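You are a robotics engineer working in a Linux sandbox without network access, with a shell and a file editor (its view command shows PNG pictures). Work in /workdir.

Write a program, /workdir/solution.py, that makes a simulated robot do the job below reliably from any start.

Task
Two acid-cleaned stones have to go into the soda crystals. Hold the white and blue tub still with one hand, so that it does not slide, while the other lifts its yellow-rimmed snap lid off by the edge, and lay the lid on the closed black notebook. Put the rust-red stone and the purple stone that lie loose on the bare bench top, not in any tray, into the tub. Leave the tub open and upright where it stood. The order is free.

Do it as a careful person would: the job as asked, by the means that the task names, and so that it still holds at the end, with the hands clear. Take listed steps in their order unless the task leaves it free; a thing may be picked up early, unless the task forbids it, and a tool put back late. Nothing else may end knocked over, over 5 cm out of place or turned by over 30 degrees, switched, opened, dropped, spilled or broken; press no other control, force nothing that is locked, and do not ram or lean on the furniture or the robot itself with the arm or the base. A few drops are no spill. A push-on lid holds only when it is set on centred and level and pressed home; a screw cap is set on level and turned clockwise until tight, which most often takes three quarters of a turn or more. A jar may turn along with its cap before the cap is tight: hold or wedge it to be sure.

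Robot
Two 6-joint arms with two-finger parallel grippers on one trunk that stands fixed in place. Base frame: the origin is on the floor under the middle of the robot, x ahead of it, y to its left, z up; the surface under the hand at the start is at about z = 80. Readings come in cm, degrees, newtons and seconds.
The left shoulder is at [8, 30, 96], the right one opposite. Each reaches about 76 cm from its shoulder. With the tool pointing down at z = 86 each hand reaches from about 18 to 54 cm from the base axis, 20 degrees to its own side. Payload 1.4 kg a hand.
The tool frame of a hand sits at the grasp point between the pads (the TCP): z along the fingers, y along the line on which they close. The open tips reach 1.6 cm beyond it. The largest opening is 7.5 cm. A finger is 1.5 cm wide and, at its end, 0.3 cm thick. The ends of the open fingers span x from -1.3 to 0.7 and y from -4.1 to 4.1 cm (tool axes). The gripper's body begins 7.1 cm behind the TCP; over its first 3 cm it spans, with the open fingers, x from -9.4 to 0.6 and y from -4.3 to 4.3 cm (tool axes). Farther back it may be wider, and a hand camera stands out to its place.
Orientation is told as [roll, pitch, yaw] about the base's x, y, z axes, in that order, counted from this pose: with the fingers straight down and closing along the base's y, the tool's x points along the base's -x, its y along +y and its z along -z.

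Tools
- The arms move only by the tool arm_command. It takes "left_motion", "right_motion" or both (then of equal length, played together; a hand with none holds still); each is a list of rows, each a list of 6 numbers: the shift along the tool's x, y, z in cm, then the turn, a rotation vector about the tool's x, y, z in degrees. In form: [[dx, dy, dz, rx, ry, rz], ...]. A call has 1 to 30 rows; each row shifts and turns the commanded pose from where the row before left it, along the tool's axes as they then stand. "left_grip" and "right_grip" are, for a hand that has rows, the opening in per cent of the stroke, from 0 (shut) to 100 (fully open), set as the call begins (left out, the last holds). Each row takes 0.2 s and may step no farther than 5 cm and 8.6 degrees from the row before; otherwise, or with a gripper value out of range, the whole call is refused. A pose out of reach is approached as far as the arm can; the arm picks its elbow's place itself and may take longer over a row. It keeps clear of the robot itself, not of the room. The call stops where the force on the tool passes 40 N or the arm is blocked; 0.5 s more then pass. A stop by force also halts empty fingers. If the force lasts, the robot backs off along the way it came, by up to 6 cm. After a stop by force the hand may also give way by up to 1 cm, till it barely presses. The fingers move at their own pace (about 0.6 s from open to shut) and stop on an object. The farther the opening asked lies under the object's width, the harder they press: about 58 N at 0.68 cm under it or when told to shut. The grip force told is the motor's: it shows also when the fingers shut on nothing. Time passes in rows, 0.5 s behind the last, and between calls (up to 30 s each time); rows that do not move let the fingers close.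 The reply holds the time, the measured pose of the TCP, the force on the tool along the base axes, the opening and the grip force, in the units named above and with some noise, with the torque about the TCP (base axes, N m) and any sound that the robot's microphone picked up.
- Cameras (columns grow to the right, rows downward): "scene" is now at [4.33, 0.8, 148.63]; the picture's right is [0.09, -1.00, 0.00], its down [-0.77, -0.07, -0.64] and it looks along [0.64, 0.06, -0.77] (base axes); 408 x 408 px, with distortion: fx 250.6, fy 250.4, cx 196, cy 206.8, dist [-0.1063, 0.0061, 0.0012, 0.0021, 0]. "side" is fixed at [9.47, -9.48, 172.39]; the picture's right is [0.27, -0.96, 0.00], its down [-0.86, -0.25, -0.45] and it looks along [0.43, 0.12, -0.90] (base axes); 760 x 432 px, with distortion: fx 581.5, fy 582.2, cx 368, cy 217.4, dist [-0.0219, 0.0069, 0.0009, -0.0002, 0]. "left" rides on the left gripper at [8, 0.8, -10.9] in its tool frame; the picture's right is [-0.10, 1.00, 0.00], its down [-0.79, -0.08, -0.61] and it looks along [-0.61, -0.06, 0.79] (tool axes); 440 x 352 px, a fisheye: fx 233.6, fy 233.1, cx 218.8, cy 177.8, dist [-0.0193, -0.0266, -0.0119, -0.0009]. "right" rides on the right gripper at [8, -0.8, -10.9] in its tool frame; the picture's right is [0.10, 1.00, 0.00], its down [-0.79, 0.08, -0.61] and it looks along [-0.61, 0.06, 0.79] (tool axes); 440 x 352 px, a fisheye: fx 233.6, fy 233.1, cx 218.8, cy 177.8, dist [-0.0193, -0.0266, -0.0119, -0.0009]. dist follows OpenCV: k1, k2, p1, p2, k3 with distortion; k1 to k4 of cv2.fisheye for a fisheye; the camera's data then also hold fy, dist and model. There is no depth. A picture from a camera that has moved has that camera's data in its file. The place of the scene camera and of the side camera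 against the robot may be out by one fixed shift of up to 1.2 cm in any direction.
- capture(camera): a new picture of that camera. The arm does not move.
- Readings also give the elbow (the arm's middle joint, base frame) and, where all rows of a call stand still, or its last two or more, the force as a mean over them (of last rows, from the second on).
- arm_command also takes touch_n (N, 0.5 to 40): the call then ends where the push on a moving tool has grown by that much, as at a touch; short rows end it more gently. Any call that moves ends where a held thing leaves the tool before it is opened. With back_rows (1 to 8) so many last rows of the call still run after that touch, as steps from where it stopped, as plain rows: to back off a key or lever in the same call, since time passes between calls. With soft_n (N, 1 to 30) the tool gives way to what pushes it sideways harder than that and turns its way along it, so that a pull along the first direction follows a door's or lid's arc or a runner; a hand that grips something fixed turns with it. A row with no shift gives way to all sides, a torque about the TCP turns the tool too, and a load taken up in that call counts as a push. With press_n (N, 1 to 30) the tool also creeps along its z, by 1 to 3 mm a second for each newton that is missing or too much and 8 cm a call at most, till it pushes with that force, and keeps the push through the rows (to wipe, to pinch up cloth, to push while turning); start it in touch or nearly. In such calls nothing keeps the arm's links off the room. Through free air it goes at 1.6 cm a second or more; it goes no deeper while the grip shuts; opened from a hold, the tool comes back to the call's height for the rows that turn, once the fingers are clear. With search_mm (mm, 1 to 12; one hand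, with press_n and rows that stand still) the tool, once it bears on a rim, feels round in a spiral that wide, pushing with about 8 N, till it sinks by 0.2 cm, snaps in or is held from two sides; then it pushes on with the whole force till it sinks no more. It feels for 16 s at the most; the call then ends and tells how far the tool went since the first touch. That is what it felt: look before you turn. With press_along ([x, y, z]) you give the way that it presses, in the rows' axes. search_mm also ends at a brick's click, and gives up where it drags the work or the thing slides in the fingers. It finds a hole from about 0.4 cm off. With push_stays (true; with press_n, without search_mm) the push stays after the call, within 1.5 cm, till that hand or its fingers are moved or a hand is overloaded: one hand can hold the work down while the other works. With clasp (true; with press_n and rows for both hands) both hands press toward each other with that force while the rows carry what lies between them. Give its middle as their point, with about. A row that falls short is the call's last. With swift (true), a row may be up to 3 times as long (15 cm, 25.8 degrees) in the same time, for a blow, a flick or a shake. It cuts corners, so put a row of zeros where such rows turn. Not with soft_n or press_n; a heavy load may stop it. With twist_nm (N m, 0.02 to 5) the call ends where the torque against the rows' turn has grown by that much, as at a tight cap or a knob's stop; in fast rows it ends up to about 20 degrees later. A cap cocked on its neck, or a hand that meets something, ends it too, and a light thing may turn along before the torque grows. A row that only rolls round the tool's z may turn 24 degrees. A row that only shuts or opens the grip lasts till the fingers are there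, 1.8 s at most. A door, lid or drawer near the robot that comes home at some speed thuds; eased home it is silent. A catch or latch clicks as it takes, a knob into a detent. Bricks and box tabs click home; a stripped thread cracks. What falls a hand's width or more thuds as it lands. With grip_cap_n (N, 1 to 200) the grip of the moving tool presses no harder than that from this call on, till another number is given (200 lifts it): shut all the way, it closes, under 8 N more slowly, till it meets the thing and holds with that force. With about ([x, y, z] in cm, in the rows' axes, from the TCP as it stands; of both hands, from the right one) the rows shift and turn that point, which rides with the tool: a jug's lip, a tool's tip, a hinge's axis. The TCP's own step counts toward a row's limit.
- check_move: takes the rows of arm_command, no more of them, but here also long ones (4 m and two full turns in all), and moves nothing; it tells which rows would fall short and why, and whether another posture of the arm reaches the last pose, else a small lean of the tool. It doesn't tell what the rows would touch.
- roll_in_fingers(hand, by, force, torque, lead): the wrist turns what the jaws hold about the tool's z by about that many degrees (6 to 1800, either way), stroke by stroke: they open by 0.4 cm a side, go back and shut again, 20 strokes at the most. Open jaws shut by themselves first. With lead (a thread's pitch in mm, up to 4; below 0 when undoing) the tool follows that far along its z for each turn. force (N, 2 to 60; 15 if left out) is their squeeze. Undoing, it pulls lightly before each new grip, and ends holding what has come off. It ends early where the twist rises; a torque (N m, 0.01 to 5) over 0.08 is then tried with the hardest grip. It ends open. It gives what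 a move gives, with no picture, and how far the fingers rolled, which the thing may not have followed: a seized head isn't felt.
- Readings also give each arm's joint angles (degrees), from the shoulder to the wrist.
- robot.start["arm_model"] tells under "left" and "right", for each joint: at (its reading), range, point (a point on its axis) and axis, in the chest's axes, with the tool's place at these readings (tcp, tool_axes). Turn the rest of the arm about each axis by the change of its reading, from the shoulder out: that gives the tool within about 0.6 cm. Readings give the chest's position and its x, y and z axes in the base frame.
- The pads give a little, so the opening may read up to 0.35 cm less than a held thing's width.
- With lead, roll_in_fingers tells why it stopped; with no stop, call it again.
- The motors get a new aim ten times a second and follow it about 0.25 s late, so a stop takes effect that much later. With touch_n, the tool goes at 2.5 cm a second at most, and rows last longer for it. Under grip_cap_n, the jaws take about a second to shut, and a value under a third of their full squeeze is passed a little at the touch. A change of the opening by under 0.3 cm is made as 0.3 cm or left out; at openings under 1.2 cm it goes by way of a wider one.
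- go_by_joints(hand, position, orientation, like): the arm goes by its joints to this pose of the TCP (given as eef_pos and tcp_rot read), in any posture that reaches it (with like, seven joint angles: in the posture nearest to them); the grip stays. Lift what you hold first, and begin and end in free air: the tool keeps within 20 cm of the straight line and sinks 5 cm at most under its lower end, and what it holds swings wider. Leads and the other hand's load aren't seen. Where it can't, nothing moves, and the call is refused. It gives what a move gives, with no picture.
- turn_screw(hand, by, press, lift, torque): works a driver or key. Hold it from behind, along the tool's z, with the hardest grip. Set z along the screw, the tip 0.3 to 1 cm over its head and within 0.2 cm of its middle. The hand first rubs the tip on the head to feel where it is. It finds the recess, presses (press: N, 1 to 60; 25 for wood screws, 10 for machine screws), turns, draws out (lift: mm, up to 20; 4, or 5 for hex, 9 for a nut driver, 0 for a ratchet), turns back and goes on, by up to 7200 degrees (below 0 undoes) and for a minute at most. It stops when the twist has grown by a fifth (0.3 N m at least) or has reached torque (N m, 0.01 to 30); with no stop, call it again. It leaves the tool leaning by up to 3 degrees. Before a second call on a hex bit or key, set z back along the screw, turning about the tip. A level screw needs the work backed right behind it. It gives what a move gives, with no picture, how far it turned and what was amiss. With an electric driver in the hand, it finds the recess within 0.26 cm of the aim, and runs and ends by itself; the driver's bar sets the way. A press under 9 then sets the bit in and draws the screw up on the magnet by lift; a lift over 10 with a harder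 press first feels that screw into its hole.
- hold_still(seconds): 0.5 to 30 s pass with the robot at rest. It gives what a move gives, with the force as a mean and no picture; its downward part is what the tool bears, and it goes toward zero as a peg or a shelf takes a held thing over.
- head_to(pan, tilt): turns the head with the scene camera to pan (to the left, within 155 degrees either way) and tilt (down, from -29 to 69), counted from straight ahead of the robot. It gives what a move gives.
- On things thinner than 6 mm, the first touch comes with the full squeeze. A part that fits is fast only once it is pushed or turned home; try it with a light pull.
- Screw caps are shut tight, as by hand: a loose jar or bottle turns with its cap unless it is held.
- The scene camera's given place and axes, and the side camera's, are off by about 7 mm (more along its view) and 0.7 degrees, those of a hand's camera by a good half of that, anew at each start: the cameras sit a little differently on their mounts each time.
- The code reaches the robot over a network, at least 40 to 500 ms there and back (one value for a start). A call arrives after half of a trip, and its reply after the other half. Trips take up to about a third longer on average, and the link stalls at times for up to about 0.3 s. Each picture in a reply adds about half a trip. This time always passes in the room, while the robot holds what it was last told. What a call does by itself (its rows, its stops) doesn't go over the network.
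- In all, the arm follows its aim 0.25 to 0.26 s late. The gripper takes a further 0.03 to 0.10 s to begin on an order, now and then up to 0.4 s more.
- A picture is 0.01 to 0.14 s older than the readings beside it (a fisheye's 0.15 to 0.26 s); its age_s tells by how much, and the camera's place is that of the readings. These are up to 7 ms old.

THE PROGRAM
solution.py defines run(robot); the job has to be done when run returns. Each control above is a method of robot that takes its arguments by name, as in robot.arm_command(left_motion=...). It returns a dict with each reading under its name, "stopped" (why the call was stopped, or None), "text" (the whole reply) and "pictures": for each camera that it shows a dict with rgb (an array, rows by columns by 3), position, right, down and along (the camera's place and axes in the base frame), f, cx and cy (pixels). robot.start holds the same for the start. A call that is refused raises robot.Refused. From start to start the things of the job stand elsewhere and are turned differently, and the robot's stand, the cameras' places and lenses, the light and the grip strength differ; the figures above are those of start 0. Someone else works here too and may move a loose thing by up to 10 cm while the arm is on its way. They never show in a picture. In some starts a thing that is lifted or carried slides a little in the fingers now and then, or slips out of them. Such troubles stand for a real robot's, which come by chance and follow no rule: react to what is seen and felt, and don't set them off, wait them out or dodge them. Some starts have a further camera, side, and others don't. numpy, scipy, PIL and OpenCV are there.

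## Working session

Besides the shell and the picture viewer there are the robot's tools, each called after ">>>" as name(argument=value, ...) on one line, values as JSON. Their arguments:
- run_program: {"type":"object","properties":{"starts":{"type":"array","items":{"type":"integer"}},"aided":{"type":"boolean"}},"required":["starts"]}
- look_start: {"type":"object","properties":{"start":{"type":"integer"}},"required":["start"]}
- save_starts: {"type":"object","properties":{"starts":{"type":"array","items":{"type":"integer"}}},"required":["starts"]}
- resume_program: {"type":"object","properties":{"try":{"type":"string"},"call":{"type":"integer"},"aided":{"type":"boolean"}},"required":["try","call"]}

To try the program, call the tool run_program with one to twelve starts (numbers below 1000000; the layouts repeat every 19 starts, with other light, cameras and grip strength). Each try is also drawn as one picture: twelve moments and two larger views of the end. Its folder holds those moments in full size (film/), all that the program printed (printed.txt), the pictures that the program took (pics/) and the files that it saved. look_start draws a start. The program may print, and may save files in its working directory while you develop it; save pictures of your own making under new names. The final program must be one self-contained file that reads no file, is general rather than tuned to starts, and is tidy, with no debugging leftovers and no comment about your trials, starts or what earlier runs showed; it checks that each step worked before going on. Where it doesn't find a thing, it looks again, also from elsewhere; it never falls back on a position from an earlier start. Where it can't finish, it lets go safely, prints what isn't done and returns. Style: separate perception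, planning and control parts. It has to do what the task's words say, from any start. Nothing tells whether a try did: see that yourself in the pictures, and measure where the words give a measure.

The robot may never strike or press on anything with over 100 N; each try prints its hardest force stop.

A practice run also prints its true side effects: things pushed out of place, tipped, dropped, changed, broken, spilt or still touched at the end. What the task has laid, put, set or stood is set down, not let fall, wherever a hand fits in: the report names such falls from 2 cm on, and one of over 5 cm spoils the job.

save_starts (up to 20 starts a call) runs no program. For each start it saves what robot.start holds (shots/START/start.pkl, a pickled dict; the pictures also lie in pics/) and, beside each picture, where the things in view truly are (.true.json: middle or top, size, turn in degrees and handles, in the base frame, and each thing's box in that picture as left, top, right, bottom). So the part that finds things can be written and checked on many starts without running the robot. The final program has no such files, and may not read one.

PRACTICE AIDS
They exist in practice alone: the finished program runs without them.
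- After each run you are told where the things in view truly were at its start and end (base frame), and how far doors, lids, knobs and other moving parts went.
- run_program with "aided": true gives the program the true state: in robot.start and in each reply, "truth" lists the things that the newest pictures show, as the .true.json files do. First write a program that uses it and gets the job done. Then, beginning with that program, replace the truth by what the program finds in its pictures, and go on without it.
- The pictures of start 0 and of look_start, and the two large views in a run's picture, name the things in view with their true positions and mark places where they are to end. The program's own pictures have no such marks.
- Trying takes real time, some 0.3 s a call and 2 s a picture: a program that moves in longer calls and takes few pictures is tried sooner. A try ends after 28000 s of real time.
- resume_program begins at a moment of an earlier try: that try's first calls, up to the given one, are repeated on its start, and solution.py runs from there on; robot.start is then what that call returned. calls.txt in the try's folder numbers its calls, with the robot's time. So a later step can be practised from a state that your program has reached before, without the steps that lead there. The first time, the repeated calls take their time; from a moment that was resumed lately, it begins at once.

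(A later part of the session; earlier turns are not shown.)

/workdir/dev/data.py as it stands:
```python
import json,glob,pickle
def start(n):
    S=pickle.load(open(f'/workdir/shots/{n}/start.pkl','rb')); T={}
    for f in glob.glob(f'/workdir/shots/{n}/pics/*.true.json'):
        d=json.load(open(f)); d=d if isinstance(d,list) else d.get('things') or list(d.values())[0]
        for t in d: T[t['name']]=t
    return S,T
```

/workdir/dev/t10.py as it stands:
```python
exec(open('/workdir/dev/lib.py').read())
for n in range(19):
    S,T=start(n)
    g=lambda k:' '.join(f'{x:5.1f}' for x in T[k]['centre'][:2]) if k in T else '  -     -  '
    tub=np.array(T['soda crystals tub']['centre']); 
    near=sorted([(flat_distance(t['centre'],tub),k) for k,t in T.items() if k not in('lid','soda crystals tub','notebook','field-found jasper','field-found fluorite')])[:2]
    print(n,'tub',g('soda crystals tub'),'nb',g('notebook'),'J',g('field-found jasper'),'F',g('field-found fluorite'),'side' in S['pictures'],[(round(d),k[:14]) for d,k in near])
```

```bash
cd /workdir && cat src/g_plan.py
```

```text
def hand_points(opening):
    """Points on the gripper and its camera, in tool axes."""
    points = []
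    for side in (-1, 1):
        for z in (1.6, 0.8, 0.0, -1.0, -2.0, -3.0, -3.6, -4.2, -4.8, -5.5):
            for x, thick in zip(np.linspace(0.7, z - 2.4, 4), np.linspace(np.interp(z, (-5.3, -1.2, 1.6), (2.2, 0.6, 0.3)), 0.4, 4)):
                points.append((x, side * (opening / 2 + thick), z))
    points += [(x, y, z) for x in (-9.4, -6, -3, 0.6) for y in (-4.5, 0, 4.5) for z in (-6.5, -10, -14)]
    points += [(x, y, z) for x in (3.5, 6.5, 9.6) for y in (-2, 2) for z in (-9.3, -12.5)]
    return np.array(points)


def clearance(pose, opening, cylinders):
    """The least distance between the hand and upright cylinders (x, y, radius, height)."""
    cylinders = cylinders[flat_distance(cylinders, pose.p) < 25]
    points = (pose.p + hand_points(opening) @ pose.R.T)[:, None]
    beside = flat_distance(points, cylinders) - cylinders[:, 2]
    above = points[..., 2] - BENCH - cylinders[:, 3]
    inside = np.minimum(np.maximum(beside, above), 0)
    return (np.hypot(np.maximum(beside, 0), np.maximum(above, 0)) + inside).min(initial=99.0)


def cylinder(place, radius, height):
    return np.array([[place[0], place[1], radius, height]])


# Poses at the tub are given in its own frame: the origin under its middle, z along its axis.
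# Phi is the azimuth of a place on its wall.

def brace_pose(azimuth, gap=0.0, dip=24.0):
    """The open fingers as a V round the wall, just clear of the lid's skirt."""
    height = LID_BOTTOM - 0.1 - 0.6 * np.tan(np.radians(45 + dip))
    distance = np.sqrt(wall_radius(height) ** 2 - (FULL_OPENING / 2) ** 2) + gap
    R = aim(azimuth, dip)
    return Pose(UP * height - heading(azimuth) * distance - R @ [-0.9, 0, 1.6], R)


def brace_lookout(azimuth):
    return Pose(UP * 17 - heading(azimuth) * 15, aim(azimuth, 40))


def thumb_tip(pose, opening):
    """The corner of the lower fingertip that bears on the wall."""
    return pose.p + pose.R @ [0.7, -np.sign(pose.R[2, 1]) * (opening / 2 + 0.3), 1.6]


def thumb_pose(phi, dip, gap=0.0, height=9.0):
    """The shut fingers, one above the other, with a corner at the wall under the skirt.

    They are rolled so that the upper one, as they open, rises just clear of the wall into the skirt."""
    rolled = [aim(phi - 150, dip, roll) for roll in np.arange(-120, -60, 0.5)]
    R = min(rolled, key=lambda R: abs(np.sign(R[2, 1]) * R[:, 1] @ heading(phi) - np.sin(np.radians(7.0))))
    return Pose(heading(phi) * (wall_radius(height) + gap) + UP * height - thumb_tip(Pose(np.zeros(3), R), 0.0), R)


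def thumb_lookout(phi):
    return Pose(UP * 17 + heading(phi + 20) * 14, aim(phi - 150, 24, -90))


def pinch_pose(phi, dip, radius, height):
    """The fingers, one above the other, with the middle between their tips at radius and height."""
    R = aim(phi - 175, dip, -90)
    return Pose(heading(phi) * radius + UP * height - 1.6 * R[:, 2], R)


OpeningPlan = namedtuple("OpeningPlan", "brace thumb thumb_dip pinch pinch_dip")


def plan_opening(left, right, foot, clutter):
    """From where the right hand braces the tub, and where the left one pries and then pinches the lid."""
    def first(options, fits):
        return next((option for option in options if fits(option)), None)

    def good(arm, pose, opening, more):
        poses = [moved(other, foot) for other in [pose] + more]
        return arm.reaches(poses) and clearance(poses[0], opening, clutter) > 1.0

    def pries(phi, dip):
        return (good(left, thumb_pose(phi, dip), 2.0, [thumb_pose(phi, dip, 3.0), thumb_lookout(phi)])
                and left.can_press(moved(thumb_pose(phi, dip), foot), -24 * heading(phi), np.zeros(3)))

    def pinches(phi, dip):
        return good(left, pinch_pose(phi, dip, 5.5, 11), 2.6, [pinch_pose(phi, dip, 9, 11), pinch_pose(phi, dip, 9, 16)])

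    def braces(azimuth, phi):
        return (right.reaches([moved(pose, foot) for pose in (brace_pose(azimuth, -1), brace_pose(azimuth, 4), brace_lookout(azimuth))])
                and right.can_press(moved(brace_pose(azimuth), foot), 24 * heading(phi), 5.7 * heading(azimuth)))

    for slack in (12, 24, 34):
        for dip in (8, 12, 16, 20):
            for phi in (92, 84, 100, 76, 68):
                brace = first(range(phi, phi - slack - 1, -4), lambda azimuth: braces(azimuth, phi))
                if brace is not None and pries(phi, dip):
                    pinch = first(product((8, 12, 16, 20), (phi + 16, phi + 8, phi + 24, phi)), lambda option: pinches(*option[::-1]))
                    if pinch:
                        return OpeningPlan(brace, phi, dip, *pinch[::-1])
    raise Trouble("the tub stands where the two hands can't take it between them")


def lay_pose(azimuth, height):
    """In the notebook's levelled frame: the TCP at height over the cover, the lid sloping down from it over the middle."""
    return Pose(UP * (NOTEBOOK_TOP + height) - LID_AHEAD * np.cos(np.radians(30)) * heading(azimuth), aim(azimuth, 30, -90))


def plan_lay(left, notebook, clutter):
    for azimuth in (-45, -30, -60, -15, 0):
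        poses = [moved(lay_pose(azimuth, height), notebook.p) for height in (2, 8, 18)]
        if left.reaches(poses) and clearance(poses[0], 2.4, clutter) > 1.0:
            return azimuth
    raise Trouble("the notebook lies out of the left hand's reach")


def grasp_pose(stone, R):
    """The open fingers round a stone with this middle, their tips just above the bench."""
    tcp = stone - R @ HELD_STONE
    tcp[2] = stone[2] - STONE_HEIGHT / 2 + 0.3 - (R @ [0.7, 0, 1.6])[2]
    return Pose(tcp, R)


def lookout(place, R, height, back):
    """Above and short of a place; the higher, the flatter the hand has to be held."""
    azimuth, dip = azimuth_of(R[:, 2]), np.degrees(np.arcsin(-R[2, 2]))
    return Pose(place + UP * height - heading(azimuth) * back, aim(azimuth, min(dip, 55) if height > 10 else dip))


def stone_lookouts(stone, R):
    return [lookout(stone, R, 15, 6), lookout(stone, R, 7, 3)]


Grasp = namedtuple("Grasp", "merit R opening")


def plan_grasp(arm, stone, obstacles):
    """How to take a stone with most room for the hand; None if it is out of reach."""
    options = []
    for dip, offset, opening in product((68, 60, 52, 46, 41, 37), range(-70, 71, 10), (FULL_OPENING, 6.5)):
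        R = aim(arm.bearing(stone) + offset, dip)
        grasp = grasp_pose(stone, R)
        path = [grasp, moved(grasp, 3 * UP), stone_lookouts(stone, R)[1]]
        room = min(clearance(pose, opening, obstacles) for pose in path)
        cost = (68 - dip) / 16 + max(44 - dip, 0) / 5 + abs(offset) / 70 + (FULL_OPENING - opening)
        options.append(Grasp(2 * min(room, 2.5) + 5 * min(room - 0.5, 0) - cost, R, opening))
    for option in sorted(options, key=lambda option: -option.merit):
        beyond = grasp_pose(stone + unit(stone - arm.points[0]) - 1.5 * UP, option.R)
        if arm.reaches([beyond, moved(beyond, 4 * UP)] + stone_lookouts(stone, option.R)):
            return option
    return None


Release = namedtuple("Release", "height pose")


def tub_lookout(R):
    return lookout(np.zeros(3), R, 17.5, 8)


def plan_release(arm, foot, opening, lowest):
    """Where in the tub to let go of a stone: as low as the wall allows. None if the arm can't get deep enough."""
    azimuth = arm.bearing(foot)
    spots = np.array([heading(azimuth) * ahead + UP * height
                      for height in np.arange(lowest, HIGHEST_RELEASE, 0.1) for ahead in np.arange(-1, 1.7, 0.2)])
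    options = []
    for dip in (72, 66, 61, 56, 52, 48):
        R = aim(azimuth, dip)
        points = spots[:, None] + (hand_points(opening + RELEASE_GAP) - HELD_STONE) @ R.T
        radius, above = np.hypot(points[..., 0], points[..., 1]), np.maximum(points[..., 2] - TUB_HEIGHT, 0)
        inside = np.maximum(wall_radius(points[..., 2] - above) - 0.15 - radius, 0)
        room = np.hypot(above, np.where(radius < 8, inside, radius - 8)).min(1)
        if room.max() > 0.5:
            spot = spots[np.where(room > 0.5, spots[:, 2] - room, np.inf).argmin()]
            options.append(Release(spot[2], Pose(spot - R @ HELD_STONE, R)))
    for option in sorted(options, key=lambda option: option.height):
        beyond = moved(option.pose, foot + heading(azimuth))
        if arm.reaches([beyond, over_rim(beyond, foot), moved(tub_lookout(beyond.R), foot)]):
            return option
    return None


def over_rim(pose, foot=np.zeros(3)):
    return Pose(np.r_[pose.p[:2], foot[2] + TUB_HEIGHT + 3.6], pose.R)


def plan_handover(giver, taker, near, obstacles):
    """A free place on the bench at which one arm can leave a stone for the other, and the giver's axes there."""
    places = [near + [x, y, 0] for x in range(-24, 1, 3) for y in range(-9, 25, 3)]
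    for place in sorted(places, key=lambda place: flat_distance(place, near)):
        free = (flat_distance(obstacles, place) - obstacles[:, 2]).min() > 8
        if free and place[0] > 42 and flat_distance(place, taker.points[0]) < 60:
            plans = [plan_grasp(arm, place, obstacles) for arm in (giver, taker)]
            if all(plans):
                return place, plans[0].R
    raise Trouble("there is no free place that both hands reach")
```

```bash
cd /workdir && cat src/h_control.py
```

```text
# ======================================================================================
# Control
# ======================================================================================

STILL = [0.0] * 6
FAST, CAREFUL, SLOW = 3.3, 1.5, 0.5  # cm a row


class Link:
    """The robot with its newest readings."""

    def __init__(self, robot):
        self.robot, self.readings = robot, robot.start

    def call(self, control, **arguments):
        try:
            reply = getattr(self.robot, control)(**arguments)
        except self.robot.Refused as refusal:
            raise Trouble(f"{control} was refused: {refusal}") from refusal
        if "left_eef_pos" in reply:
            self.readings = reply
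        return reply

    def picture(self, camera):
        return self.call("capture", camera=camera)["pictures"][camera]

    def heard(self, sound):
        return any(line.startswith("heard") and sound in line for line in self.readings["text"].splitlines())


class Arm:
    def __init__(self, link, side):
        self.link, self.side = link, side
        start = link.robot.start
        self.kinematics = Kinematics(start["arm_model"][side], np.array(start["chest position"]))
        self.camera_error = np.zeros(3)

    @property
    def pose(self):
        readings = self.link.readings
        R = Rotation.from_euler("xyz", readings[f"{self.side}_tcp_rot"], degrees=True).as_matrix()
        return Pose(np.array(readings[f"{self.side}_eef_pos"], float), R @ np.diag([-1.0, 1.0, -1.0]))

    @property
    def joints(self):
        return np.array(self.link.readings[f"{self.side}_joint angles"], float)[self.kinematics.used]

    @property
    def opening(self):
        return self.link.readings[f"{self.side}_gripper_width"]

    def play(self, rows, opening=None, **options):
        if opening is not None:
            options[f"{self.side}_grip"] = float(np.clip(100 * opening / FULL_OPENING, 0, 100))
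        for first in range(0, len(rows), 30):
            reply = self.link.call("arm_command", **{f"{self.side}_motion": rows[first:first + 30]}, **options)
            if reply["stopped"]:
                raise Trouble(f"the {self.side} arm {reply['stopped']}")

    def grip(self, opening, **options):
        self.play([STILL] * 5, opening, **options)

    def line(self, goal, pace=CAREFUL, opening=None):
        self.play(straight_rows(self.pose, goal, pace), opening)

    def shift(self, by, pace=CAREFUL, opening=None):
        self.line(moved(self.pose, by), pace, opening)

    def swing(self, goal, pace=FAST, opening=None):
        """Go to goal by the joints; for changes of posture in free air."""
        q = self.kinematics.solve(goal, self.joints)
        if q is None:
            raise Trouble(f"the {self.side} arm can't reach {np.round(goal.p)}")
        #D low=[(P.p+hand_points(7.5)@P.R.T)[:,2].min() for P in map(self.kinematics.forward,np.linspace(self.joints,q,15))]
        #D if min(low)<min(low[0],low[-1])-1 and min(low)<95: D('SWING SAGS',np.array([low[0],min(low),low[-1]]))
        self.play(paced_joint_rows(self.kinematics, self.joints, q, pace), opening)

    def settle(self, goal, within_cm=0.25):
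        """Go the last bit to goal against the joints' friction."""
        for _ in range(3):
            self.line(goal, SLOW)
            if np.linalg.norm(self.pose.p - goal.p) < within_cm:
                break

    def touch_down(self, most):
        """Lower the hand in steps till it stays behind, and ease off again; the height of its tips at the touch."""
        step, lag, before = 0.7, 0.0, 0.3
        for _ in range(int(most / step) + 2):
            height = self.pose.p[2]
            self.shift(-step * UP, SLOW)
            sunk = height - self.pose.p[2]
            lag += step - sunk
            #D LAST['sunk']=LAST.get('sunk',[])+[round(sunk,2)]
            if sunk < 0.2 and (before < 0.2 or lag > 1.2):
                tips = (self.pose.p + self.pose.R @ [0.7, 0, 1.6])[2]
                #D D('touch',tips,LAST.pop('sunk'),np.round(self.link.readings[self.side+'_ft_force']))
                self.shift(lag * UP, SLOW)
                return tips
            before = sunk
        raise Trouble(f"the {self.side} hand doesn't find the bench")

    def withdraw(self):
        """Draw the fingers back out of whatever they are at, and rise."""
        pose = self.pose
        if pose.p[2] < BENCH + 16:
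            self.shift(-4 * pose.R[:, 2])
            rise = max(BENCH + 17 - self.pose.p[2], 0)
            self.shift(rise * (UP - 0.2 * heading(azimuth_of(pose.R[:, 2]))), FAST)

    def retire(self):
        if np.linalg.norm(self.pose.p - ready_pose(self.side).p) > 5:
            self.withdraw()
            self.swing(ready_pose(self.side))

    def look(self, load=None):
        """A picture from the hand at rest, and the part of it that the hand and its load cover."""
        self.play([STILL])
        view = View(self.link.picture(self.side), self.pose.R @ self.camera_error)
        return view, finger_mask(view, self.pose, self.opening, load)

    def calibrate(self):
        error = camera_error(self.look()[0], self.pose, self.opening)
        #D D('camera error',self.side,error)
        if error is not None:
            self.camera_error = self.camera_error + error

    def see_tub(self, state, near, reach=2.4, load=None):
        """The tub's frame as this arm's readings place it."""
        view, hidden = self.look(load)
        tub = find_tub(view, state, near, reach, hidden)
        #D D(self.side,state,LAST['share'],*([] if tub is None else ['foot',tub.p,'tilt',np.degrees(tub.R[:2,2]),'tcp',within(tub,self.pose).p]))
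        if tub is None:
            raise Trouble(f"the {self.side} hand doesn't see the tub where it stood")
        return levelled(tub)

    def servo(self, state, tub, goal, within_cm, opening=None, load=None):
        """Bring the hand to a pose in the tub's frame, looking after each move; the tub's frame as last seen."""
        for _ in range(4):
            self.line(placed(tub, goal), opening=opening)
            tub = self.see_tub(state, tub, load=load)
            if np.linalg.norm(within(tub, self.pose).p - goal.p) < within_cm:
                break
        return tub


class Clamp:
    """The two soft arms pressing the tub between them, from where they stand."""

    def __init__(self, left, right, toward_left, brace_azimuth):
        self.link, self.arms = left.link, (left, right)
        self.rest = self.aims = [left.joints, right.joints]
        self.pushes = (-toward_left, toward_left - 0.1 * UP)
        self.lines = (1.5 * left.pose.R[:, 2], 5.7 * heading(brace_azimuth))

    def press(self, force):
        aims = [arm.kinematics.loaded(q, force * push, line)
                for arm, q, push, line in zip(self.arms, self.rest, self.pushes, self.lines)]
        motions = {f"{arm.side}_motion": joint_rows(arm.kinematics, old, new, 4) + [STILL] * 2
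                   for arm, old, new in zip(self.arms, self.aims, aims)}
        self.aims = aims
        stopped = self.link.call("arm_command", **motions)["stopped"]
        if stopped:
            raise Trouble(f"pressing the tub {stopped}")
```

```bash
cd /workdir && cat src/j_job.py; cat dev/build.sh; ls dev; cat dev/x.py
```

```text
STONE_LOAD = list(product((-3, 3), (-2.5, 2.5), (-1.5, 3)))
LID_LOAD = [(x, y, z + LID_AHEAD) for x, z, _ in circle(LID_R + 1, count=12) for y in (-1, 1)]


class Job:
    def __init__(self, robot):
        self.link = Link(robot)
        self.left, self.right = self.arms = Arm(self.link, "left"), Arm(self.link, "right")
        self.scene_error = np.zeros(3)
        self.state, self.foot = "shut", None
        self.stowed = set()

    def prepare(self):
        for arm in self.arms:
            arm.shift(9 * UP)
            arm.swing(ready_pose(arm.side), opening=FULL_OPENING)
            arm.calibrate()
        self.link.call("head_to", pan=5, tilt=52)

    def survey(self):
        for arm in self.arms:
            arm.retire()
        scene = read_scene(View(self.link.picture("scene"), self.scene_error), self.state, self.foot)
        #D D('scene',LAST['share'],'foot',scene.foot,'nb',scene.notebook and scene.notebook.p,*[f'{s.kind} {s.place[:2]} {s.score:.2f}' for s in scene.stones])
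        self.foot = scene.foot
        return scene

    # ---- the lid

    def brace(self, plan):
        """Set the right hand's open fingers round the tub."""
        self.right.swing(moved(brace_lookout(plan.brace), self.foot), opening=FULL_OPENING)
        tub = self.right.see_tub(self.state, upright(self.foot), 5)
        for gap, tolerance in ((4.0, 1.5), (1.2, 0.5), (0.1, 0.3)):
            tub = self.right.servo(self.state, tub, brace_pose(plan.brace, gap), tolerance)
        return tub

    def pry(self, plan, tub, force):
        """Clamp the tub between the hands and spread the left fingers under the skirt, till the lid pops."""
        left = self.left
        for gap, tolerance in ((3.0, 1.5), (1.0, 0.3), (0.05, 0.3)):
            tub = left.servo("shut", tub, thumb_pose(plan.thumb, plan.thumb_dip, gap), tolerance, opening=0.15)
        clamp = Clamp(left, self.right, tub.R @ heading(plan.thumb), plan.brace)
        try:
            for share in (0.25, 0.6, 1.0):
                clamp.press(share * force)
            #D tub=left.see_tub('shut',tub); THUMB(self,tub)
            opening, upward = 0.06, np.sign(left.pose.R[2, 1])
            for wider in (0.5, 0.9, 1.25, 1.6, 1.95, 2.3):
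                left.play([[0.0, float(upward * (wider - opening) / 4), 0.0, 0.0, 0.0, 0.0]] * 2 + [STILL] * 3, wider)
                opening = wider
                if self.link.heard("pop"):
                    self.state = "ajar"
                    break
                #D if wider>1: tub=left.see_tub('shut',tub); THUMB(self,tub)
            #D D('pried',self.state,force,opening)
        finally:
            clamp.press(5.0)
            clamp.press(-1.0)
        left.shift(2 * heading(plan.thumb))
        return left.see_tub(self.state, tub)

    def lift_lid(self, plan, tub):
        """Pinch the loosened lid by its edge and lift it off."""
        left = self.left
        for radius, tolerance in ((7.2, 0.4), (5.55, 0.3)):
            tub = left.servo("ajar", tub, pinch_pose(plan.pinch, plan.pinch_dip, radius, 11.1), tolerance, opening=2.6)
        left.shift(-0.4 * heading(plan.pinch), SLOW)
        left.grip(0.0)
        #D D('pinched',left.opening)
        left.shift(3.5 * UP, SLOW)
        left.shift(2.5 * UP + 3 * heading(plan.pinch), SLOW)
        #D self.link.picture('left'); D('lifted',left.opening)
        if left.opening < 0.5:
            raise Trouble("the lid slipped out of the fingers")
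        self.state = "open"

    def lay_lid(self, scene, offset):
        left = self.left
        azimuth = plan_lay(left.kinematics, scene.notebook, scene.clutter)
        notebook = moved(scene.notebook, offset)
        left.swing(moved(lay_pose(azimuth, 18), notebook.p), CAREFUL)
        for height in (13, 9):
            left.line(placed(levelled(notebook), lay_pose(azimuth, height)))
            view, hidden = left.look(LID_LOAD)
            seen = fit_notebook(view, notebook, 4, hidden)
            #D D('notebook',LAST['share'],*([] if seen is None else [seen.p,np.degrees(seen.R[:2,2])]),left.opening)
            notebook = notebook if seen is None else seen
        left.line(placed(levelled(notebook), lay_pose(azimuth, 5.8)), SLOW)
        left.grip(2.2)
        left.line(placed(levelled(notebook), lay_pose(azimuth, 2.3)), SLOW)
        #D self.link.picture('left'); D('low')
        left.shift(-3.5 * heading(azimuth), SLOW)

    def open_tub(self, scene):
        plan = plan_opening(self.left.kinematics, self.right.kinematics, scene.foot, scene.clutter)
        #D D(plan)
        by_right = self.brace(plan)
        self.left.swing(moved(thumb_lookout(plan.thumb), self.foot), opening=0.15)
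        tub = self.left.see_tub(self.state, upright(self.foot), 5)
        for force in (15, 22, 28):
            if self.state == "shut":
                tub = self.pry(plan, tub, force)
        if self.state == "shut":
            raise Trouble("the lid doesn't come loose")
        self.lift_lid(plan, tub)
        self.lay_lid(scene, (tub.p - scene.foot) * [1, 1, 0])
        self.scene_error = self.scene_error + ((tub.p + by_right.p) / 2 - scene.foot) * [1, 1, 0]

    # ---- the stones

    def see_stone(self, arm, kind, near, reach):
        view, hidden = arm.look()
        seen = [s for s in find_stones(TopView(view, near[2], near, (12, 15), 0.15, hidden))
                if s.kind == kind and flat_distance(s.place, near) < reach]
        #D D(arm.side,kind,'near',near,*[f'{s.place[:2]} {s.score:.2f}' for s in seen])
        if not seen:
            raise Trouble(f"the {kind} stone isn't where it was seen")
        return view, seen[0].place

    def pick(self, arm, stone, grasp):
        place = stone.place
        arm.swing(stone_lookouts(place, grasp.R)[0], opening=grasp.opening)
        view, place = self.see_stone(arm, stone.kind, place, 5.5)
        arm.line(stone_lookouts(place, grasp.R)[1])
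        view, place = self.see_stone(arm, stone.kind, place, 3.0)
        arm.line(moved(grasp_pose(place, grasp.R), 2.2 * UP))
        bench = arm.touch_down(5.5)
        place = view.p + (place - view.p) * (bench + STONE_HEIGHT / 2 - view.p[2]) / (place[2] - view.p[2])
        arm.line(moved(grasp_pose(place, grasp.R), 0.4 * UP), SLOW)
        arm.settle(grasp_pose(place, grasp.R))
        #D self.link.picture(arm.side); D('at stone',arm.pose.p-grasp_pose(place, grasp.R).p)
        arm.grip(0.0)
        held = arm.opening
        arm.shift(3 * UP, SLOW)
        #D self.link.picture(arm.side); D('held',held,arm.opening)
        if arm.opening < 2.0:
            raise Trouble(f"the {stone.kind} stone wasn't caught")
        for pose in stone_lookouts(place, grasp.R)[::-1]:
            arm.line(pose)

    def put_in(self, arm, kind):
        release = plan_release(arm.kinematics, self.foot, arm.opening, 5.6 if self.stowed else 4.4)
        #D D('release',release.height,release.pose.p,AD(release.pose.R))
        arm.swing(moved(tub_lookout(release.pose.R), self.foot), 2.2)
        tub = arm.see_tub("open", upright(self.foot), 5, STONE_LOAD)
        above = over_rim(release.pose)
        tub = arm.servo("open", tub, above, 0.4, load=STONE_LOAD)
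        #D HELD(arm,tub,kind)
        arm.line(placed(tub, release.pose), SLOW)
        #D tub=arm.see_tub('open',tub,load=STONE_LOAD); D('in',within(tub,arm.pose).p-release.pose.p,arm.opening)
        if arm.opening < 2.0:
            raise Trouble(f"the {kind} stone slipped out of the fingers")
        arm.grip(arm.opening + RELEASE_GAP + 0.2)
        arm.line(placed(tub, above), SLOW)
        self.stowed.add(kind)

    def put_down(self, arm, place, R):
        arm.swing(stone_lookouts(place, R)[0], 2.2)
        arm.line(moved(grasp_pose(place, R), 2.5 * UP))
        arm.touch_down(6.0)
        arm.grip(FULL_OPENING)

    def move_stone(self, scene):
        stones = [next((s for s in scene.stones if s.kind == kind), None) for kind in STONES if kind not in self.stowed]
        stones = [s for s in stones if s]
        if not stones:
            raise Trouble("no stone is seen")
        options = []
        for stone, arm in product(stones, self.arms):
            obstacles = np.vstack([scene.clutter[flat_distance(scene.clutter, stone.place) > 3.2], cylinder(scene.foot, TUB_RIM_R, TUB_HEIGHT)]
                                  + [cylinder(other.place, 2.4, 3.0) for other in stones if other is not stone])
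            grasp = plan_grasp(arm.kinematics, stone.place, obstacles)
            release = grasp and plan_release(arm.kinematics, scene.foot, 3.8, 5.6 if self.stowed else 4.4)
            if grasp:
                options.append((grasp.merit + (-release.height if release else -10), stone, arm, grasp, release, obstacles))
        if not options:
            raise Trouble("the stones lie out of reach")
        _, stone, arm, grasp, release, obstacles = max(options, key=lambda option: option[0])
        #D D('pick',stone.kind,arm.side,AD(grasp.R),grasp.opening,grasp.merit,'direct' if release else 'relay')
        if release:
            self.pick(arm, stone, grasp)
            self.put_in(arm, stone.kind)
        else:
            other = self.left if arm is self.right else self.right
            place, R = plan_handover(arm.kinematics, other.kinematics, stone.place, obstacles)
            self.pick(arm, stone, grasp)
            self.put_down(arm, place, R)


def run(robot):
    job = Job(robot)
    job.prepare()
    job.open_tub(job.survey())
    for _ in range(4):
        scene = job.survey()
        if len(job.spots) == 2:
            break
        try:
            job.move_stone(scene)
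        except Trouble as trouble:
            print("Trouble:", trouble)
#!/bin/bash
# build.sh [extra file]: dev build with logging;  build.sh final: the program alone
cd /workdir
if [ "$1" = final ]; then cat src/[a-z]_*.py | grep -v '^ *#D ' > solution.py
else cat src/[a-z]_*.py dev/dbg.py $1 | sed 's/^\( *\)#D /\1/' > solution.py; fi
python3 -m py_compile solution.py
base0.py
base1.py
build.sh
cam.py
caps.py
data.py
dbg.py
kin.py
last.sh
lib.py
mk.sh
sheet.py
stat.py
t1.py
t10.py
t11.py
t12.py
t13.py
t14.py
t15.py
t16.py
t17.py
t2.py
t3.py
t4.py
t5.py
t6.py
t7.py
t8.py
t9.py
tubfit.py
x.py
xp.py
def run(robot):
    global HIGHEST_RELEASE
    job=Job(robot); job.state='open'; job.foot=np.array([45.47,17.35,80]); job.scene_error=np.array([-.4,1.55,0])
    job.left.camera_error=np.array([-.31,-.13,-.1]); job.right.camera_error=np.array([-.66,.28,1.11])
    HIGHEST_RELEASE=10
    pr=plan_release
    globals()['plan_release']=lambda a,f,o,l: pr(a,f,o,9 if l>5 else l)
    for _ in range(3):
        scene=job.survey()
        if len(job.stowed)==2: break
        try: job.move_stone(scene)
        except Trouble as t: print('Trouble',t)
    job.left.swing(Pose(job.foot+[0,0,24]+heading(-20)*5,aim(-20,70)),opening=7.5); job.left.look(); D('end'); job.left.retire()
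```

```bash
cd /workdir && cat dev/dbg.py dev/caps.py dev/lib.py dev/last.sh; python3 dev/t10.py; ls runs | tail -5; cat runs/034_start0/dbg.txt; cat runs/033_start0/dbg.txt
```

```text
# ---- development only
import pickle as _pk
np.set_printoptions(precision=2,suppress=True,linewidth=200)
_LOG=[]; TRUTH={}
_call=Link.call
def _logged(self,control,**a):
    r=_call(self,control,**a)
    for t in r.get('truth') or []: TRUTH[t['name']]=t
    if control=='capture':
        _LOG.append(dict(cam=a['camera'],pic=r['pictures'][a['camera']],r={k:v for k,v in self.readings.items() if k!='pictures'},truth=r.get('truth')))
        _pk.dump(_LOG[-1],open(f'cap{len(_LOG)-1:03d}.pkl','wb'))
    if r.get('stopped'): D('  STOP',r['stopped'][:90])
    for l in r['text'].splitlines():
        if l.startswith('heard') or 'short' in l: D('  ',l[:200])
    return r
Link.call=_logged
_out=open('dbg.txt','w'); _old={}
def D(*a):
    t=''
    for k,n in (('T','soda crystals tub'),('L','lid'),('J','field-found jasper'),('F','field-found fluorite'),('N','notebook')):
        if n in TRUTH:
            v=(TRUTH[n]['centre'],TRUTH[n].get('tilt'))
            if _old.get(k)!=v: t+=f' {k}{v[0]}/{v[1]}'.replace(', ',' '); _old[k]=v
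    print(f'[{len(_LOG)-1}]',*[f'{x:.2f}' if isinstance(x,float) else ' '.join(str(x).split()) for x in a],'|'+t if t else '',file=_out,flush=True)
LAST={}
def AD(R): return f'az{azimuth_of(R[:,2]):.0f}/dip{np.degrees(-np.arcsin(R[2,2])):.0f}'
def THUMB(job,tub):
    P=within(tub,job.left.pose); t=thumb_tip(P,job.left.opening); up=np.sign(P.R[2,1])*P.R[:,1]; r=job.link.readings
    D(f'  thumb w{job.left.opening} phi{azimuth_of(t):.0f} gap{np.hypot(*t[:2])-wall_radius(t[2]):.2f} h{t[2]:.2f} lean{np.degrees(np.arcsin(up@heading(azimuth_of(t)))):.1f}',np.round(r['left_ft_force']),np.round(r['right_ft_force']))
def HELD(arm,tub,kind):
    n='field-found '+('fluorite' if kind=='purple' else 'jasper')
    if n in TRUTH:
        P=within(tub,arm.pose); T=np.array(TRUTH['soda crystals tub']['centre'])-UP*5.35
        D('HELD',(np.array(TRUTH[n]['centre'])-T-P.p)@P.R)
# caps.py run start cols scale i j k ...
exec(open('/workdir/dev/lib.py').read())
run,st,cols,sc=sys.argv[1],sys.argv[2],int(sys.argv[3]),float(sys.argv[4]); ims=[]
for a in sys.argv[5:]:
    i,*crop=a.split(':'); C=cap(run,st,int(i)); im=u8(np.asarray(C['pic']['rgb']))
    if crop: c=list(map(int,crop[0].split(','))); im=im[c[1]:c[3],c[0]:c[2]]; im=cv2.resize(im,None,fx=440/im.shape[1],fy=440/im.shape[1],interpolation=cv2.INTER_CUBIC)
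    im=cv2.resize(im,None,fx=sc,fy=sc,interpolation=cv2.INTER_CUBIC if sc>1 else cv2.INTER_AREA); cv2.putText(im,f"{i} {C['cam']}",(4,14),0,.5,(0,255,0),1); ims.append(im)
grid(ims,cols)
import glob,pickle,sys,re
LAST={}
for _f in sorted(glob.glob('/workdir/src/[a-z]_*.py')): exec(compile(re.sub(r"#D (LAST)",r"\1",open(_f).read()),_f,'exec'))
np.set_printoptions(precision=2,suppress=True,linewidth=200)
exec(open('/workdir/dev/data.py').read())
def cap(run,st,i): return pickle.load(open(f'/workdir/runs/{run}_start{st}/cap{i:03d}.pkl','rb'))
def rpose(r,h): return Pose(np.array(r[h+'_eef_pos']),Rotation.from_euler('xyz',r[h+'_tcp_rot'],degrees=True).as_matrix()@np.diag([-1.,1,-1]))
def u8(x): x=np.clip(x,0,255).astype(np.uint8); return cv2.cvtColor(x,cv2.COLOR_GRAY2BGR) if x.ndim==2 else x[...,::-1].copy()
def grid(ims,n):
    h=max(i.shape[0] for i in ims); w=max(i.shape[1] for i in ims)
    ims=[np.pad(i,((0,h-i.shape[0]),(0,w-i.shape[1]),(0,0))) for i in ims]; ims+=[ims[0]*0]*(-len(ims)%n)
    cv2.imwrite('/workdir/v/a.png',np.vstack([np.hstack(ims[i:i+n]) for i in range(0,len(ims),n)]))
#!/bin/bash
# last.sh run n : sheet of last n pictures
cd /workdir; R=$(ls -d runs/$1*); A=()
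for f in $(ls $R/pics/*.png | grep -v /000_ | grep -E "${4:-.}" | tail -$2); do case $f in *side*) A+=("$f:${CROP:-100,40,540,392}");; *) A+=("$f");; esac; done
python3 dev/sheet.py v/a.png ${COLS:-3} ${3:-1.2} "${A[@]}"
0 tub  44.2  16.5 nb  47.0  40.0 J  51.2   4.4 F  54.9  -4.7 True [(22, 'big amethyst c'), (25, 'bismuth crysta')]
1 tub  63.1  11.7 nb  57.0  40.0 J  53.4  -0.3 F  66.5 -15.5 True [(14, 'big amethyst c'), (20, 'bismuth crysta')]
2 tub  42.9  -0.4 nb  47.0  30.0 J  56.8 -21.0 F  57.6   2.6 True [(29, 'bismuth crysta'), (30, 'green bismuth ')]
3 tub  43.7  14.2 nb  52.0  35.0 J  49.1  -1.0 F  67.0  -2.7 True [(28, 'big amethyst c'), (29, 'bismuth crysta')]
4 tub  53.0  16.8 nb  47.0  35.0 J  43.3  -9.4 F  64.4  -7.5 True [(13, 'small bismuth '), (15, 'bismuth crysta')]
5 tub  50.1  11.1 nb  52.0  35.0 J  56.7  -3.5 F  64.0 -15.4 True [(21, 'big amethyst c'), (22, 'small bismuth ')]
6 tub  64.0  15.7 nb  57.0  35.0 J  58.4   1.6 F  68.9 -12.8 True [(12, 'small bismuth '), (13, 'big amethyst c')]
7 tub  39.9   8.7 nb  47.0  40.0 J  39.1  -8.9 F  46.1  -4.0 True [(28, 'big amethyst c'), (32, 'bismuth crysta')]
8 tub  49.1   3.1 nb  52.0  35.0 J  47.5 -15.0 F  68.7 -11.7 True [(24, 'big amethyst c'), (27, 'small bismuth ')]
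9 tub  45.1  21.9 nb  52.0  40.0 J  54.9   7.0 F  62.6 -11.4 True [(25, 'small bismuth '), (26, 'big amethyst c')]
10 tub  50.5  13.0 nb  52.0  30.0 J  55.6 -19.7 F  54.9  -7.2 True [(20, 'small bismuth '), (21, 'big amethyst c')]
11 tub  43.7  12.3 nb  52.0  40.0 J  48.4  -4.9 F  61.6   9.1 True [(28, 'big amethyst c'), (29, 'small bismuth ')]
12 tub  44.1  16.7 nb  47.0  35.0 J  37.5  -9.1 F  52.9  -5.7 True [(21, 'small bismuth '), (23, 'bismuth crysta')]
13 tub  46.9  -0.1 nb  52.0  35.0 J  58.6  -0.6 F  67.3  -2.0 True [(27, 'big amethyst c'), (31, 'small bismuth ')]
14 tub  43.0  12.3 nb  52.0  35.0 J  56.7 -13.6 F  55.1  -1.2 True [(28, 'big amethyst c'), (33, 'long dark amet')]
15 tub  55.7   6.6 nb  52.0  30.0 J  58.2  -5.6 F  62.9 -13.7 True [(17, 'small bismuth '), (20, 'green bismuth ')]
16 tub  43.9   0.2 nb  47.0  30.0 J  48.9 -12.2 F  62.3  -3.4 True [(26, 'small bismuth '), (28, 'bismuth crysta')]
17 tub  42.3  13.0 nb  52.0  35.0 J  46.5 -10.2 F  64.1 -12.4 True [(29, 'big amethyst c'), (31, 'bismuth crysta')]
18 tub  56.3  14.1 nb  52.0  40.0 J  54.2   0.4 F  62.7  -3.9 True [(15, 'big amethyst c'), (18, 'small bismuth ')]
032_start2
032_start4
032_start6
033_start0
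034_start0
[0] scene 0.83 foot [45.35 17.15 80. ] nb None purple [54.89 -3.77] 0.98 rust-red [50.8 5.03] 0.84 | T[44.7 16.3 85.4]/0 L[46.6 39.2 81.8]/0 J[51.2 4.4 81.4]/0 F[54.9 -4.7 81.4]/0 N[47.0 40.0 80.6]/0
[0] pick purple left az-35/dip60 7.50 4.50 direct 
[1] left purple near [54.89 -3.77 81.4 ] [54.18 -3.5 ] 0.99 
[2] left purple near [54.18 -3.5 81.4 ] [54.42 -3.83] 0.98 
[2] touch 79.69 [np.float64(0.27), np.float64(0.6), np.float64(0.55), np.float64(0.55), np.float64(0.84), np.float64(0.01)] [ 5. -4. 4.] 
[3] at stone [ 0.05 -0.09 0.21] 
[4] held 3.07 3.07 | F[54.8 -4.7 82.9]/2
[4] release 4.90 [ 0.4 -0.13 5.5 ] az-18/dip66 | F[50.6 -1.9 96.0]/5
[5] left open 0.86 foot [44.78 16.82 78.84] tilt [ 1.87 -1.29] tcp [-8. 2.92 18.42] | F[38.4 18.4 97.6]/5
[6] left open 0.97 foot [44.76 16.71 79.46] tilt [ 1.59 -1.01] tcp [ 0.58 0.12 14.1 ] | F[46.8 15.8 93.0]/7
[6] HELD [-1.01 -0.12 1.73] 
[7] left open 0.81 foot [44.99 16.51 79.5 ] tilt [ 1.7 -0.9] tcp [0.4 0.14 5.92] | F[46.6 15.9 84.8]/8
[7] in [-0. 0.28 0.43] 3.07 
[8] scene 0.83 foot [45.49 17.21 80. ] nb None rust-red [51.06 4.99] 0.93 | T[44.8 16.4 85.4]/0 F[46.7 16.0 83.1]/3
[8] pick rust-red left az31/dip68 7.50 4.14 direct 
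[9] left rust-red near [51.06 4.99 81.4 ] [50.43 5.04] 0.98 
[10] left rust-red near [50.43 5.04 81.4 ] [50.58 4.76] 0.98 | F[46.7 15.9 83.1]/2
[10] touch 79.95 [np.float64(0.67), np.float64(0.65), np.float64(0.57), np.float64(0.44), np.float64(0.01), np.float64(0.03)] [ 4. -4. 9.] | F[46.7 15.9 83.0]/2
[11] at stone [ 0.07 -0.03 0.08] | F[46.7 15.9 83.0]/3
[12] held 3.22 3.22 | J[50.7 4.8 83.0]/2
[12] release 9.00 [-0.3 0.1 9.63] az-18/dip72 | J[46.0 1.6 95.5]/12
[13] left open 0.91 foot [44.86 16.87 78.84] tilt [ 1.75 -1.41] tcp [-7.58 3.24 18.79] | J[38.7 18.8 98.2]/16 F[46.7 15.9 82.9]/3
[14] left open 0.88 foot [44.87 16.68 79.5 ] tilt [ 1.31 -0.7 ] tcp [-0.27 0.23 13.99] | J[45.7 16.1 93.0]/5
[14] HELD [-0.89 -0.14 1.39] 
[15] left open 0.95 foot [44.91 16.69 79.55] tilt [ 2.02 -0.8 ] tcp [-0.25 0.05 9.81] | J[45.8 15.9 88.9]/5
[15] in [ 0.05 -0.04 0.17] 3.22 
[16] scene 0.82 foot [45.47 17.18 80. ] nb None | J[42.4 15.0 82.9]/111 F[46.8 15.8 82.8]/7
[0] camera error left [-0.31 -0.13 -0.1 ] | T[44.2 16.5 85.4]/0 L[44.2 16.5 90.6]/0 J[51.2 4.4 81.4]/0 F[54.9 -4.7 81.4]/0 N[47.0 40.0 80.6]/0
[1] camera error right [-0.66 0.28 1.11] 
[2] scene 0.99 foot [45.17 15.75 80. ] nb [47.75 38.75 80. ] purple [55.4 -5.37] 0.98 rust-red [51.37 3.6 ] 0.86 
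[2] OpeningPlan(brace=92, thumb=92, thumb_dip=8, pinch=108, pinch_dip=8) 
[3] right shut 0.98 foot [45.05 18.43 81.19] tilt [-3.7 -2.11] tcp [ 2.04 -17.24 16.85] 
[4] right shut 0.92 foot [44.25 18.75 81.77] tilt [-3.48 -2.17] tcp [ 1.23 -9.79 8.23] 
[5] right shut 0.91 foot [44.17 18.77 81.92] tilt [-3.4 -2.7] tcp [-0.19 -7.09 7.95] 
[6] right shut 0.90 foot [44.21 18.76 81.93] tilt [-3.45 -2.65] tcp [ 0.21 -6.93 8.3 ] 
[7] right shut 0.86 foot [44.17 18.88 81.96] tilt [-3.41 -2.6 ] tcp [ 0.22 -6.1 8.44] | T[44.2 16.6 85.4]/0 L[44.2 16.6 90.6]/0
[8] left shut 1.00 foot [44.73 15.9 79.38] tilt [1.16 0.56] tcp [-4.88 12.53 17.91] 
[9] left shut 0.96 foot [45.32 15.98 79.2 ] tilt [0.74 0.49] tcp [-1.2 10. 9.45] 
[10] left shut 1.00 foot [45.36 16.03 79.18] tilt [0.71 0.36] tcp [-0.87 8.13 9.21] 
[11] left shut 1.00 foot [45.34 16.02 79.18] tilt [0.67 0.35] tcp [-0.49 8.19 8.88] 
[12] left shut 1.00 foot [45.33 16.04 79.15] tilt [0.71 0.29] tcp [-0.24 7.27 9.09] 
[13] left shut 1.00 foot [45.36 15.87 79.3 ] tilt [ 0.14 -0.52] tcp [-0.2 7.18 9.03] | T[44.3 16.6 85.4]/1 L[44.3 16.5 90.7]/1
[13] thumb w0.12 phi91 gap-0.03 h8.85 lean8.4 [-0. 12. 1.] [ 1. -14. 2.] 
[14] left shut 0.98 foot [45.24 15.7 79.23] tilt [0.63 0.22] tcp [0.02 7.27 9.45] | T[44.2 16.5 85.4]/0 L[44.2 16.5 90.6]/0
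[14] thumb w1.15 phi91 gap-0.00 h8.79 lean7.6 [ 0. 13. -1.] [ -0. -15. 3.] 
[14]  heard: pop | L[44.2 16.5 90.8]/0
[14] pried ajar 15 1.60 
[15] left ajar 0.96 foot [45.6 16.12 79.19] tilt [0.66 0.31] tcp [-0.06 9.19 9.29] | T[44.4 16.5 85.4]/0 L[44.4 16.5 90.7]/0
[16] left ajar 0.96 foot [45.33 15.76 79.55] tilt [0.46 0.91] tcp [-2.52 8.75 10.84] 
[17] left ajar 0.95 foot [45.29 15.76 79.57] tilt [0.55 0.92] tcp [-2.5 8.36 11.54] 
[18] left ajar 0.95 foot [45.3 15.75 79.55] tilt [0.64 0.92] tcp [-2.82 8.29 11.51] 
[19] left ajar 1.00 foot [45.37 15.77 79.39] tilt [0.8 0.68] tcp [-2.65 6.76 11.7 ] | L[44.5 16.5 90.7]/0
[20] left ajar 1.00 foot [45.41 15.76 79.37] tilt [0.83 0.61] tcp [-2.54 6.8 11.44] | T[44.5 16.5 85.4]/0
[20] pinched 0.84 | T[44.7 16.3 85.5]/2 L[44.8 16.1 90.9]/2
[21] lifted 0.84 | T[44.7 16.3 85.4]/0 L[43.5 18.4 95.9]/4
[22] notebook 0.84 [47.38 39.28 79.46] [0.42 0.37] 0.84 | L[47.7 39.3 91.8]/25
[23] notebook 0.53 [47.47 39.36 79.56] [ 0.88 -0.64] 0.84 | L[46.7 39.2 86.8]/26
[24] low | L[46.8 39.4 82.1]/4
[25] scene 0.81 foot [45.47 17.35 80. ] nb None purple [55.18 -3.57] 1.00 rust-red [50.92 5.33] 0.84 | L[46.6 39.2 81.8]/0
[25] pick purple right az28/dip68 7.50 5.00 direct 
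[26] right purple near [55.18 -3.57 81.4 ] [55.59 -2.89] 0.55 
[27] right purple near [55.59 -2.89 81.4 ] [54.96 -3.28] 0.56 
[27] STOP stopped in row 5 (right hand): the force on the tool changed by as much as was asked; the 
[27] touch True 81.67 
[28] at stone [-0.26 0.01 -0.73] 
[29] held 0.00 0.00 | F[55.9 -4.7 81.4]/0
[30] scene 0.82 foot [45.47 17.34 80. ] nb None purple [56.14 -3.66] 0.99 rust-red [51.11 5.28] 0.88 
[30] pick rust-red left az31/dip68 7.50 4.14 direct 
[31] left rust-red near [51.11 5.28 81.4 ] [50.16 4.88] 0.98 
[32] left rust-red near [50.16 4.88 81.4 ] [50.32 4.66] 0.96 
[32] STOP stopped in row 12 (left hand): the force on the tool changed by as much as was asked; the 
[32] touch True 80.02 
[33] at stone [ 0.11 -0.07 -0.04] 
[34] held 3.01 2.98 | J[50.8 4.9 83.3]/5
[34] release 3.42 [ 2.4 -0.9 7.4] az-18/dip48 | J[46.3 2.0 95.8]/14
[35] left open 0.91 foot [44.84 16.9 78.79] tilt [ 1.67 -1.72] tcp [-7.84 3.25 19.02] | J[38.9 18.7 98.6]/23
[36] left open 1.00 foot [45.02 16.73 79.29] tilt [ 1.54 -1.25] tcp [ 1.45 -0.3 13.31] | J[48.2 15.4 92.8]/20
[37] left open 0.94 foot [45. 16.73 79.32] tilt [ 1.49 -1.27] tcp [ 2.2 -0.82 14.02] | J[49.0 14.9 93.5]/21
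[37] STOP stopped in row 11 (left hand): the held thing left the tool; the commanded pose is now the | T[46.9 15.8 85.4]/0 J[48.2 14.7 82.6]/162
[38] scene 0.85 foot [47.72 16.79 80. ] nb None purple [56.12 -3.64] 0.99 | J[48.2 14.7 82.5]/164
[38] pick purple left az-34/dip52 7.50 4.00 direct 
[39] left purple near [56.12 -3.64 81.4 ] [55.13 -3.47] 0.98 
[40] left purple near [55.13 -3.47 81.4 ] [55.14 -3.73] 0.98 | J[48.2 14.7 82.5]/165
[40] STOP stopped in row 5 (left hand): the force on the tool changed by as much as was asked; the c | J[48.2 14.7 82.4]/166
[40] touch True 81.37 
[41] at stone [ 0.2 -0.09 0.44] | J[48.2 14.7 82.4]/167
[42] held 0.00 0.00 | J[48.2 14.7 82.3]/168
[43] scene 0.84 foot [47.73 16.8 80. ] nb None purple [56.16 -3.64] 0.99 | J[48.2 14.7 82.3]/169
[43] pick purple left az-34/dip52 7.50 4.00 direct 
[44] left purple near [56.16 -3.64 81.4 ] [55.07 -3.47] 0.98 
[45] left purple near [55.07 -3.47 81.4 ] [55.07 -3.69] 0.99 
[45] STOP stopped in row 13 (left hand): the force on the tool changed by as much as was asked; the | J[48.2 14.7 82.3]/170
[45] touch True 79.58 
[46] at stone [0.09 0.04 0.64] | J[48.2 14.7 82.2]/171
[47] held 2.79 2.79 | F[55.3 -4.7 82.5]/4
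[47] release 3.51 [ 2.4 -1.2 7.4] az-18/dip48 | F[51.1 -1.7 94.5]/4
[48] left open 0.92 foot [47.13 16.29 78.82] tilt [ 1.64 -1.65] tcp [-7.67 3.09 18.85] | J[48.2 14.7 82.2]/172 F[41.1 17.9 97.5]/6
[49] left open 0.90 foot [47.26 16.15 79.33] tilt [ 1.45 -1.23] tcp [ 1.53 -0.59 13.47] | F[50.2 14.6 92.1]/5
[50] left open 0.87 foot [47.27 16.19 79.36] tilt [ 1.36 -1.23] tcp [ 2.1 -1.22 13.95] | J[48.2 14.7 82.1]/172 F[50.8 13.9 92.6]/5
[50] STOP stopped in row 11 (left hand): the held thing left the tool; the commanded pose is now the | T[50.2 15.8 85.4]/0 J[50.9 14.4 82.2]/154 F[52.0 17.5 82.9]/138
```

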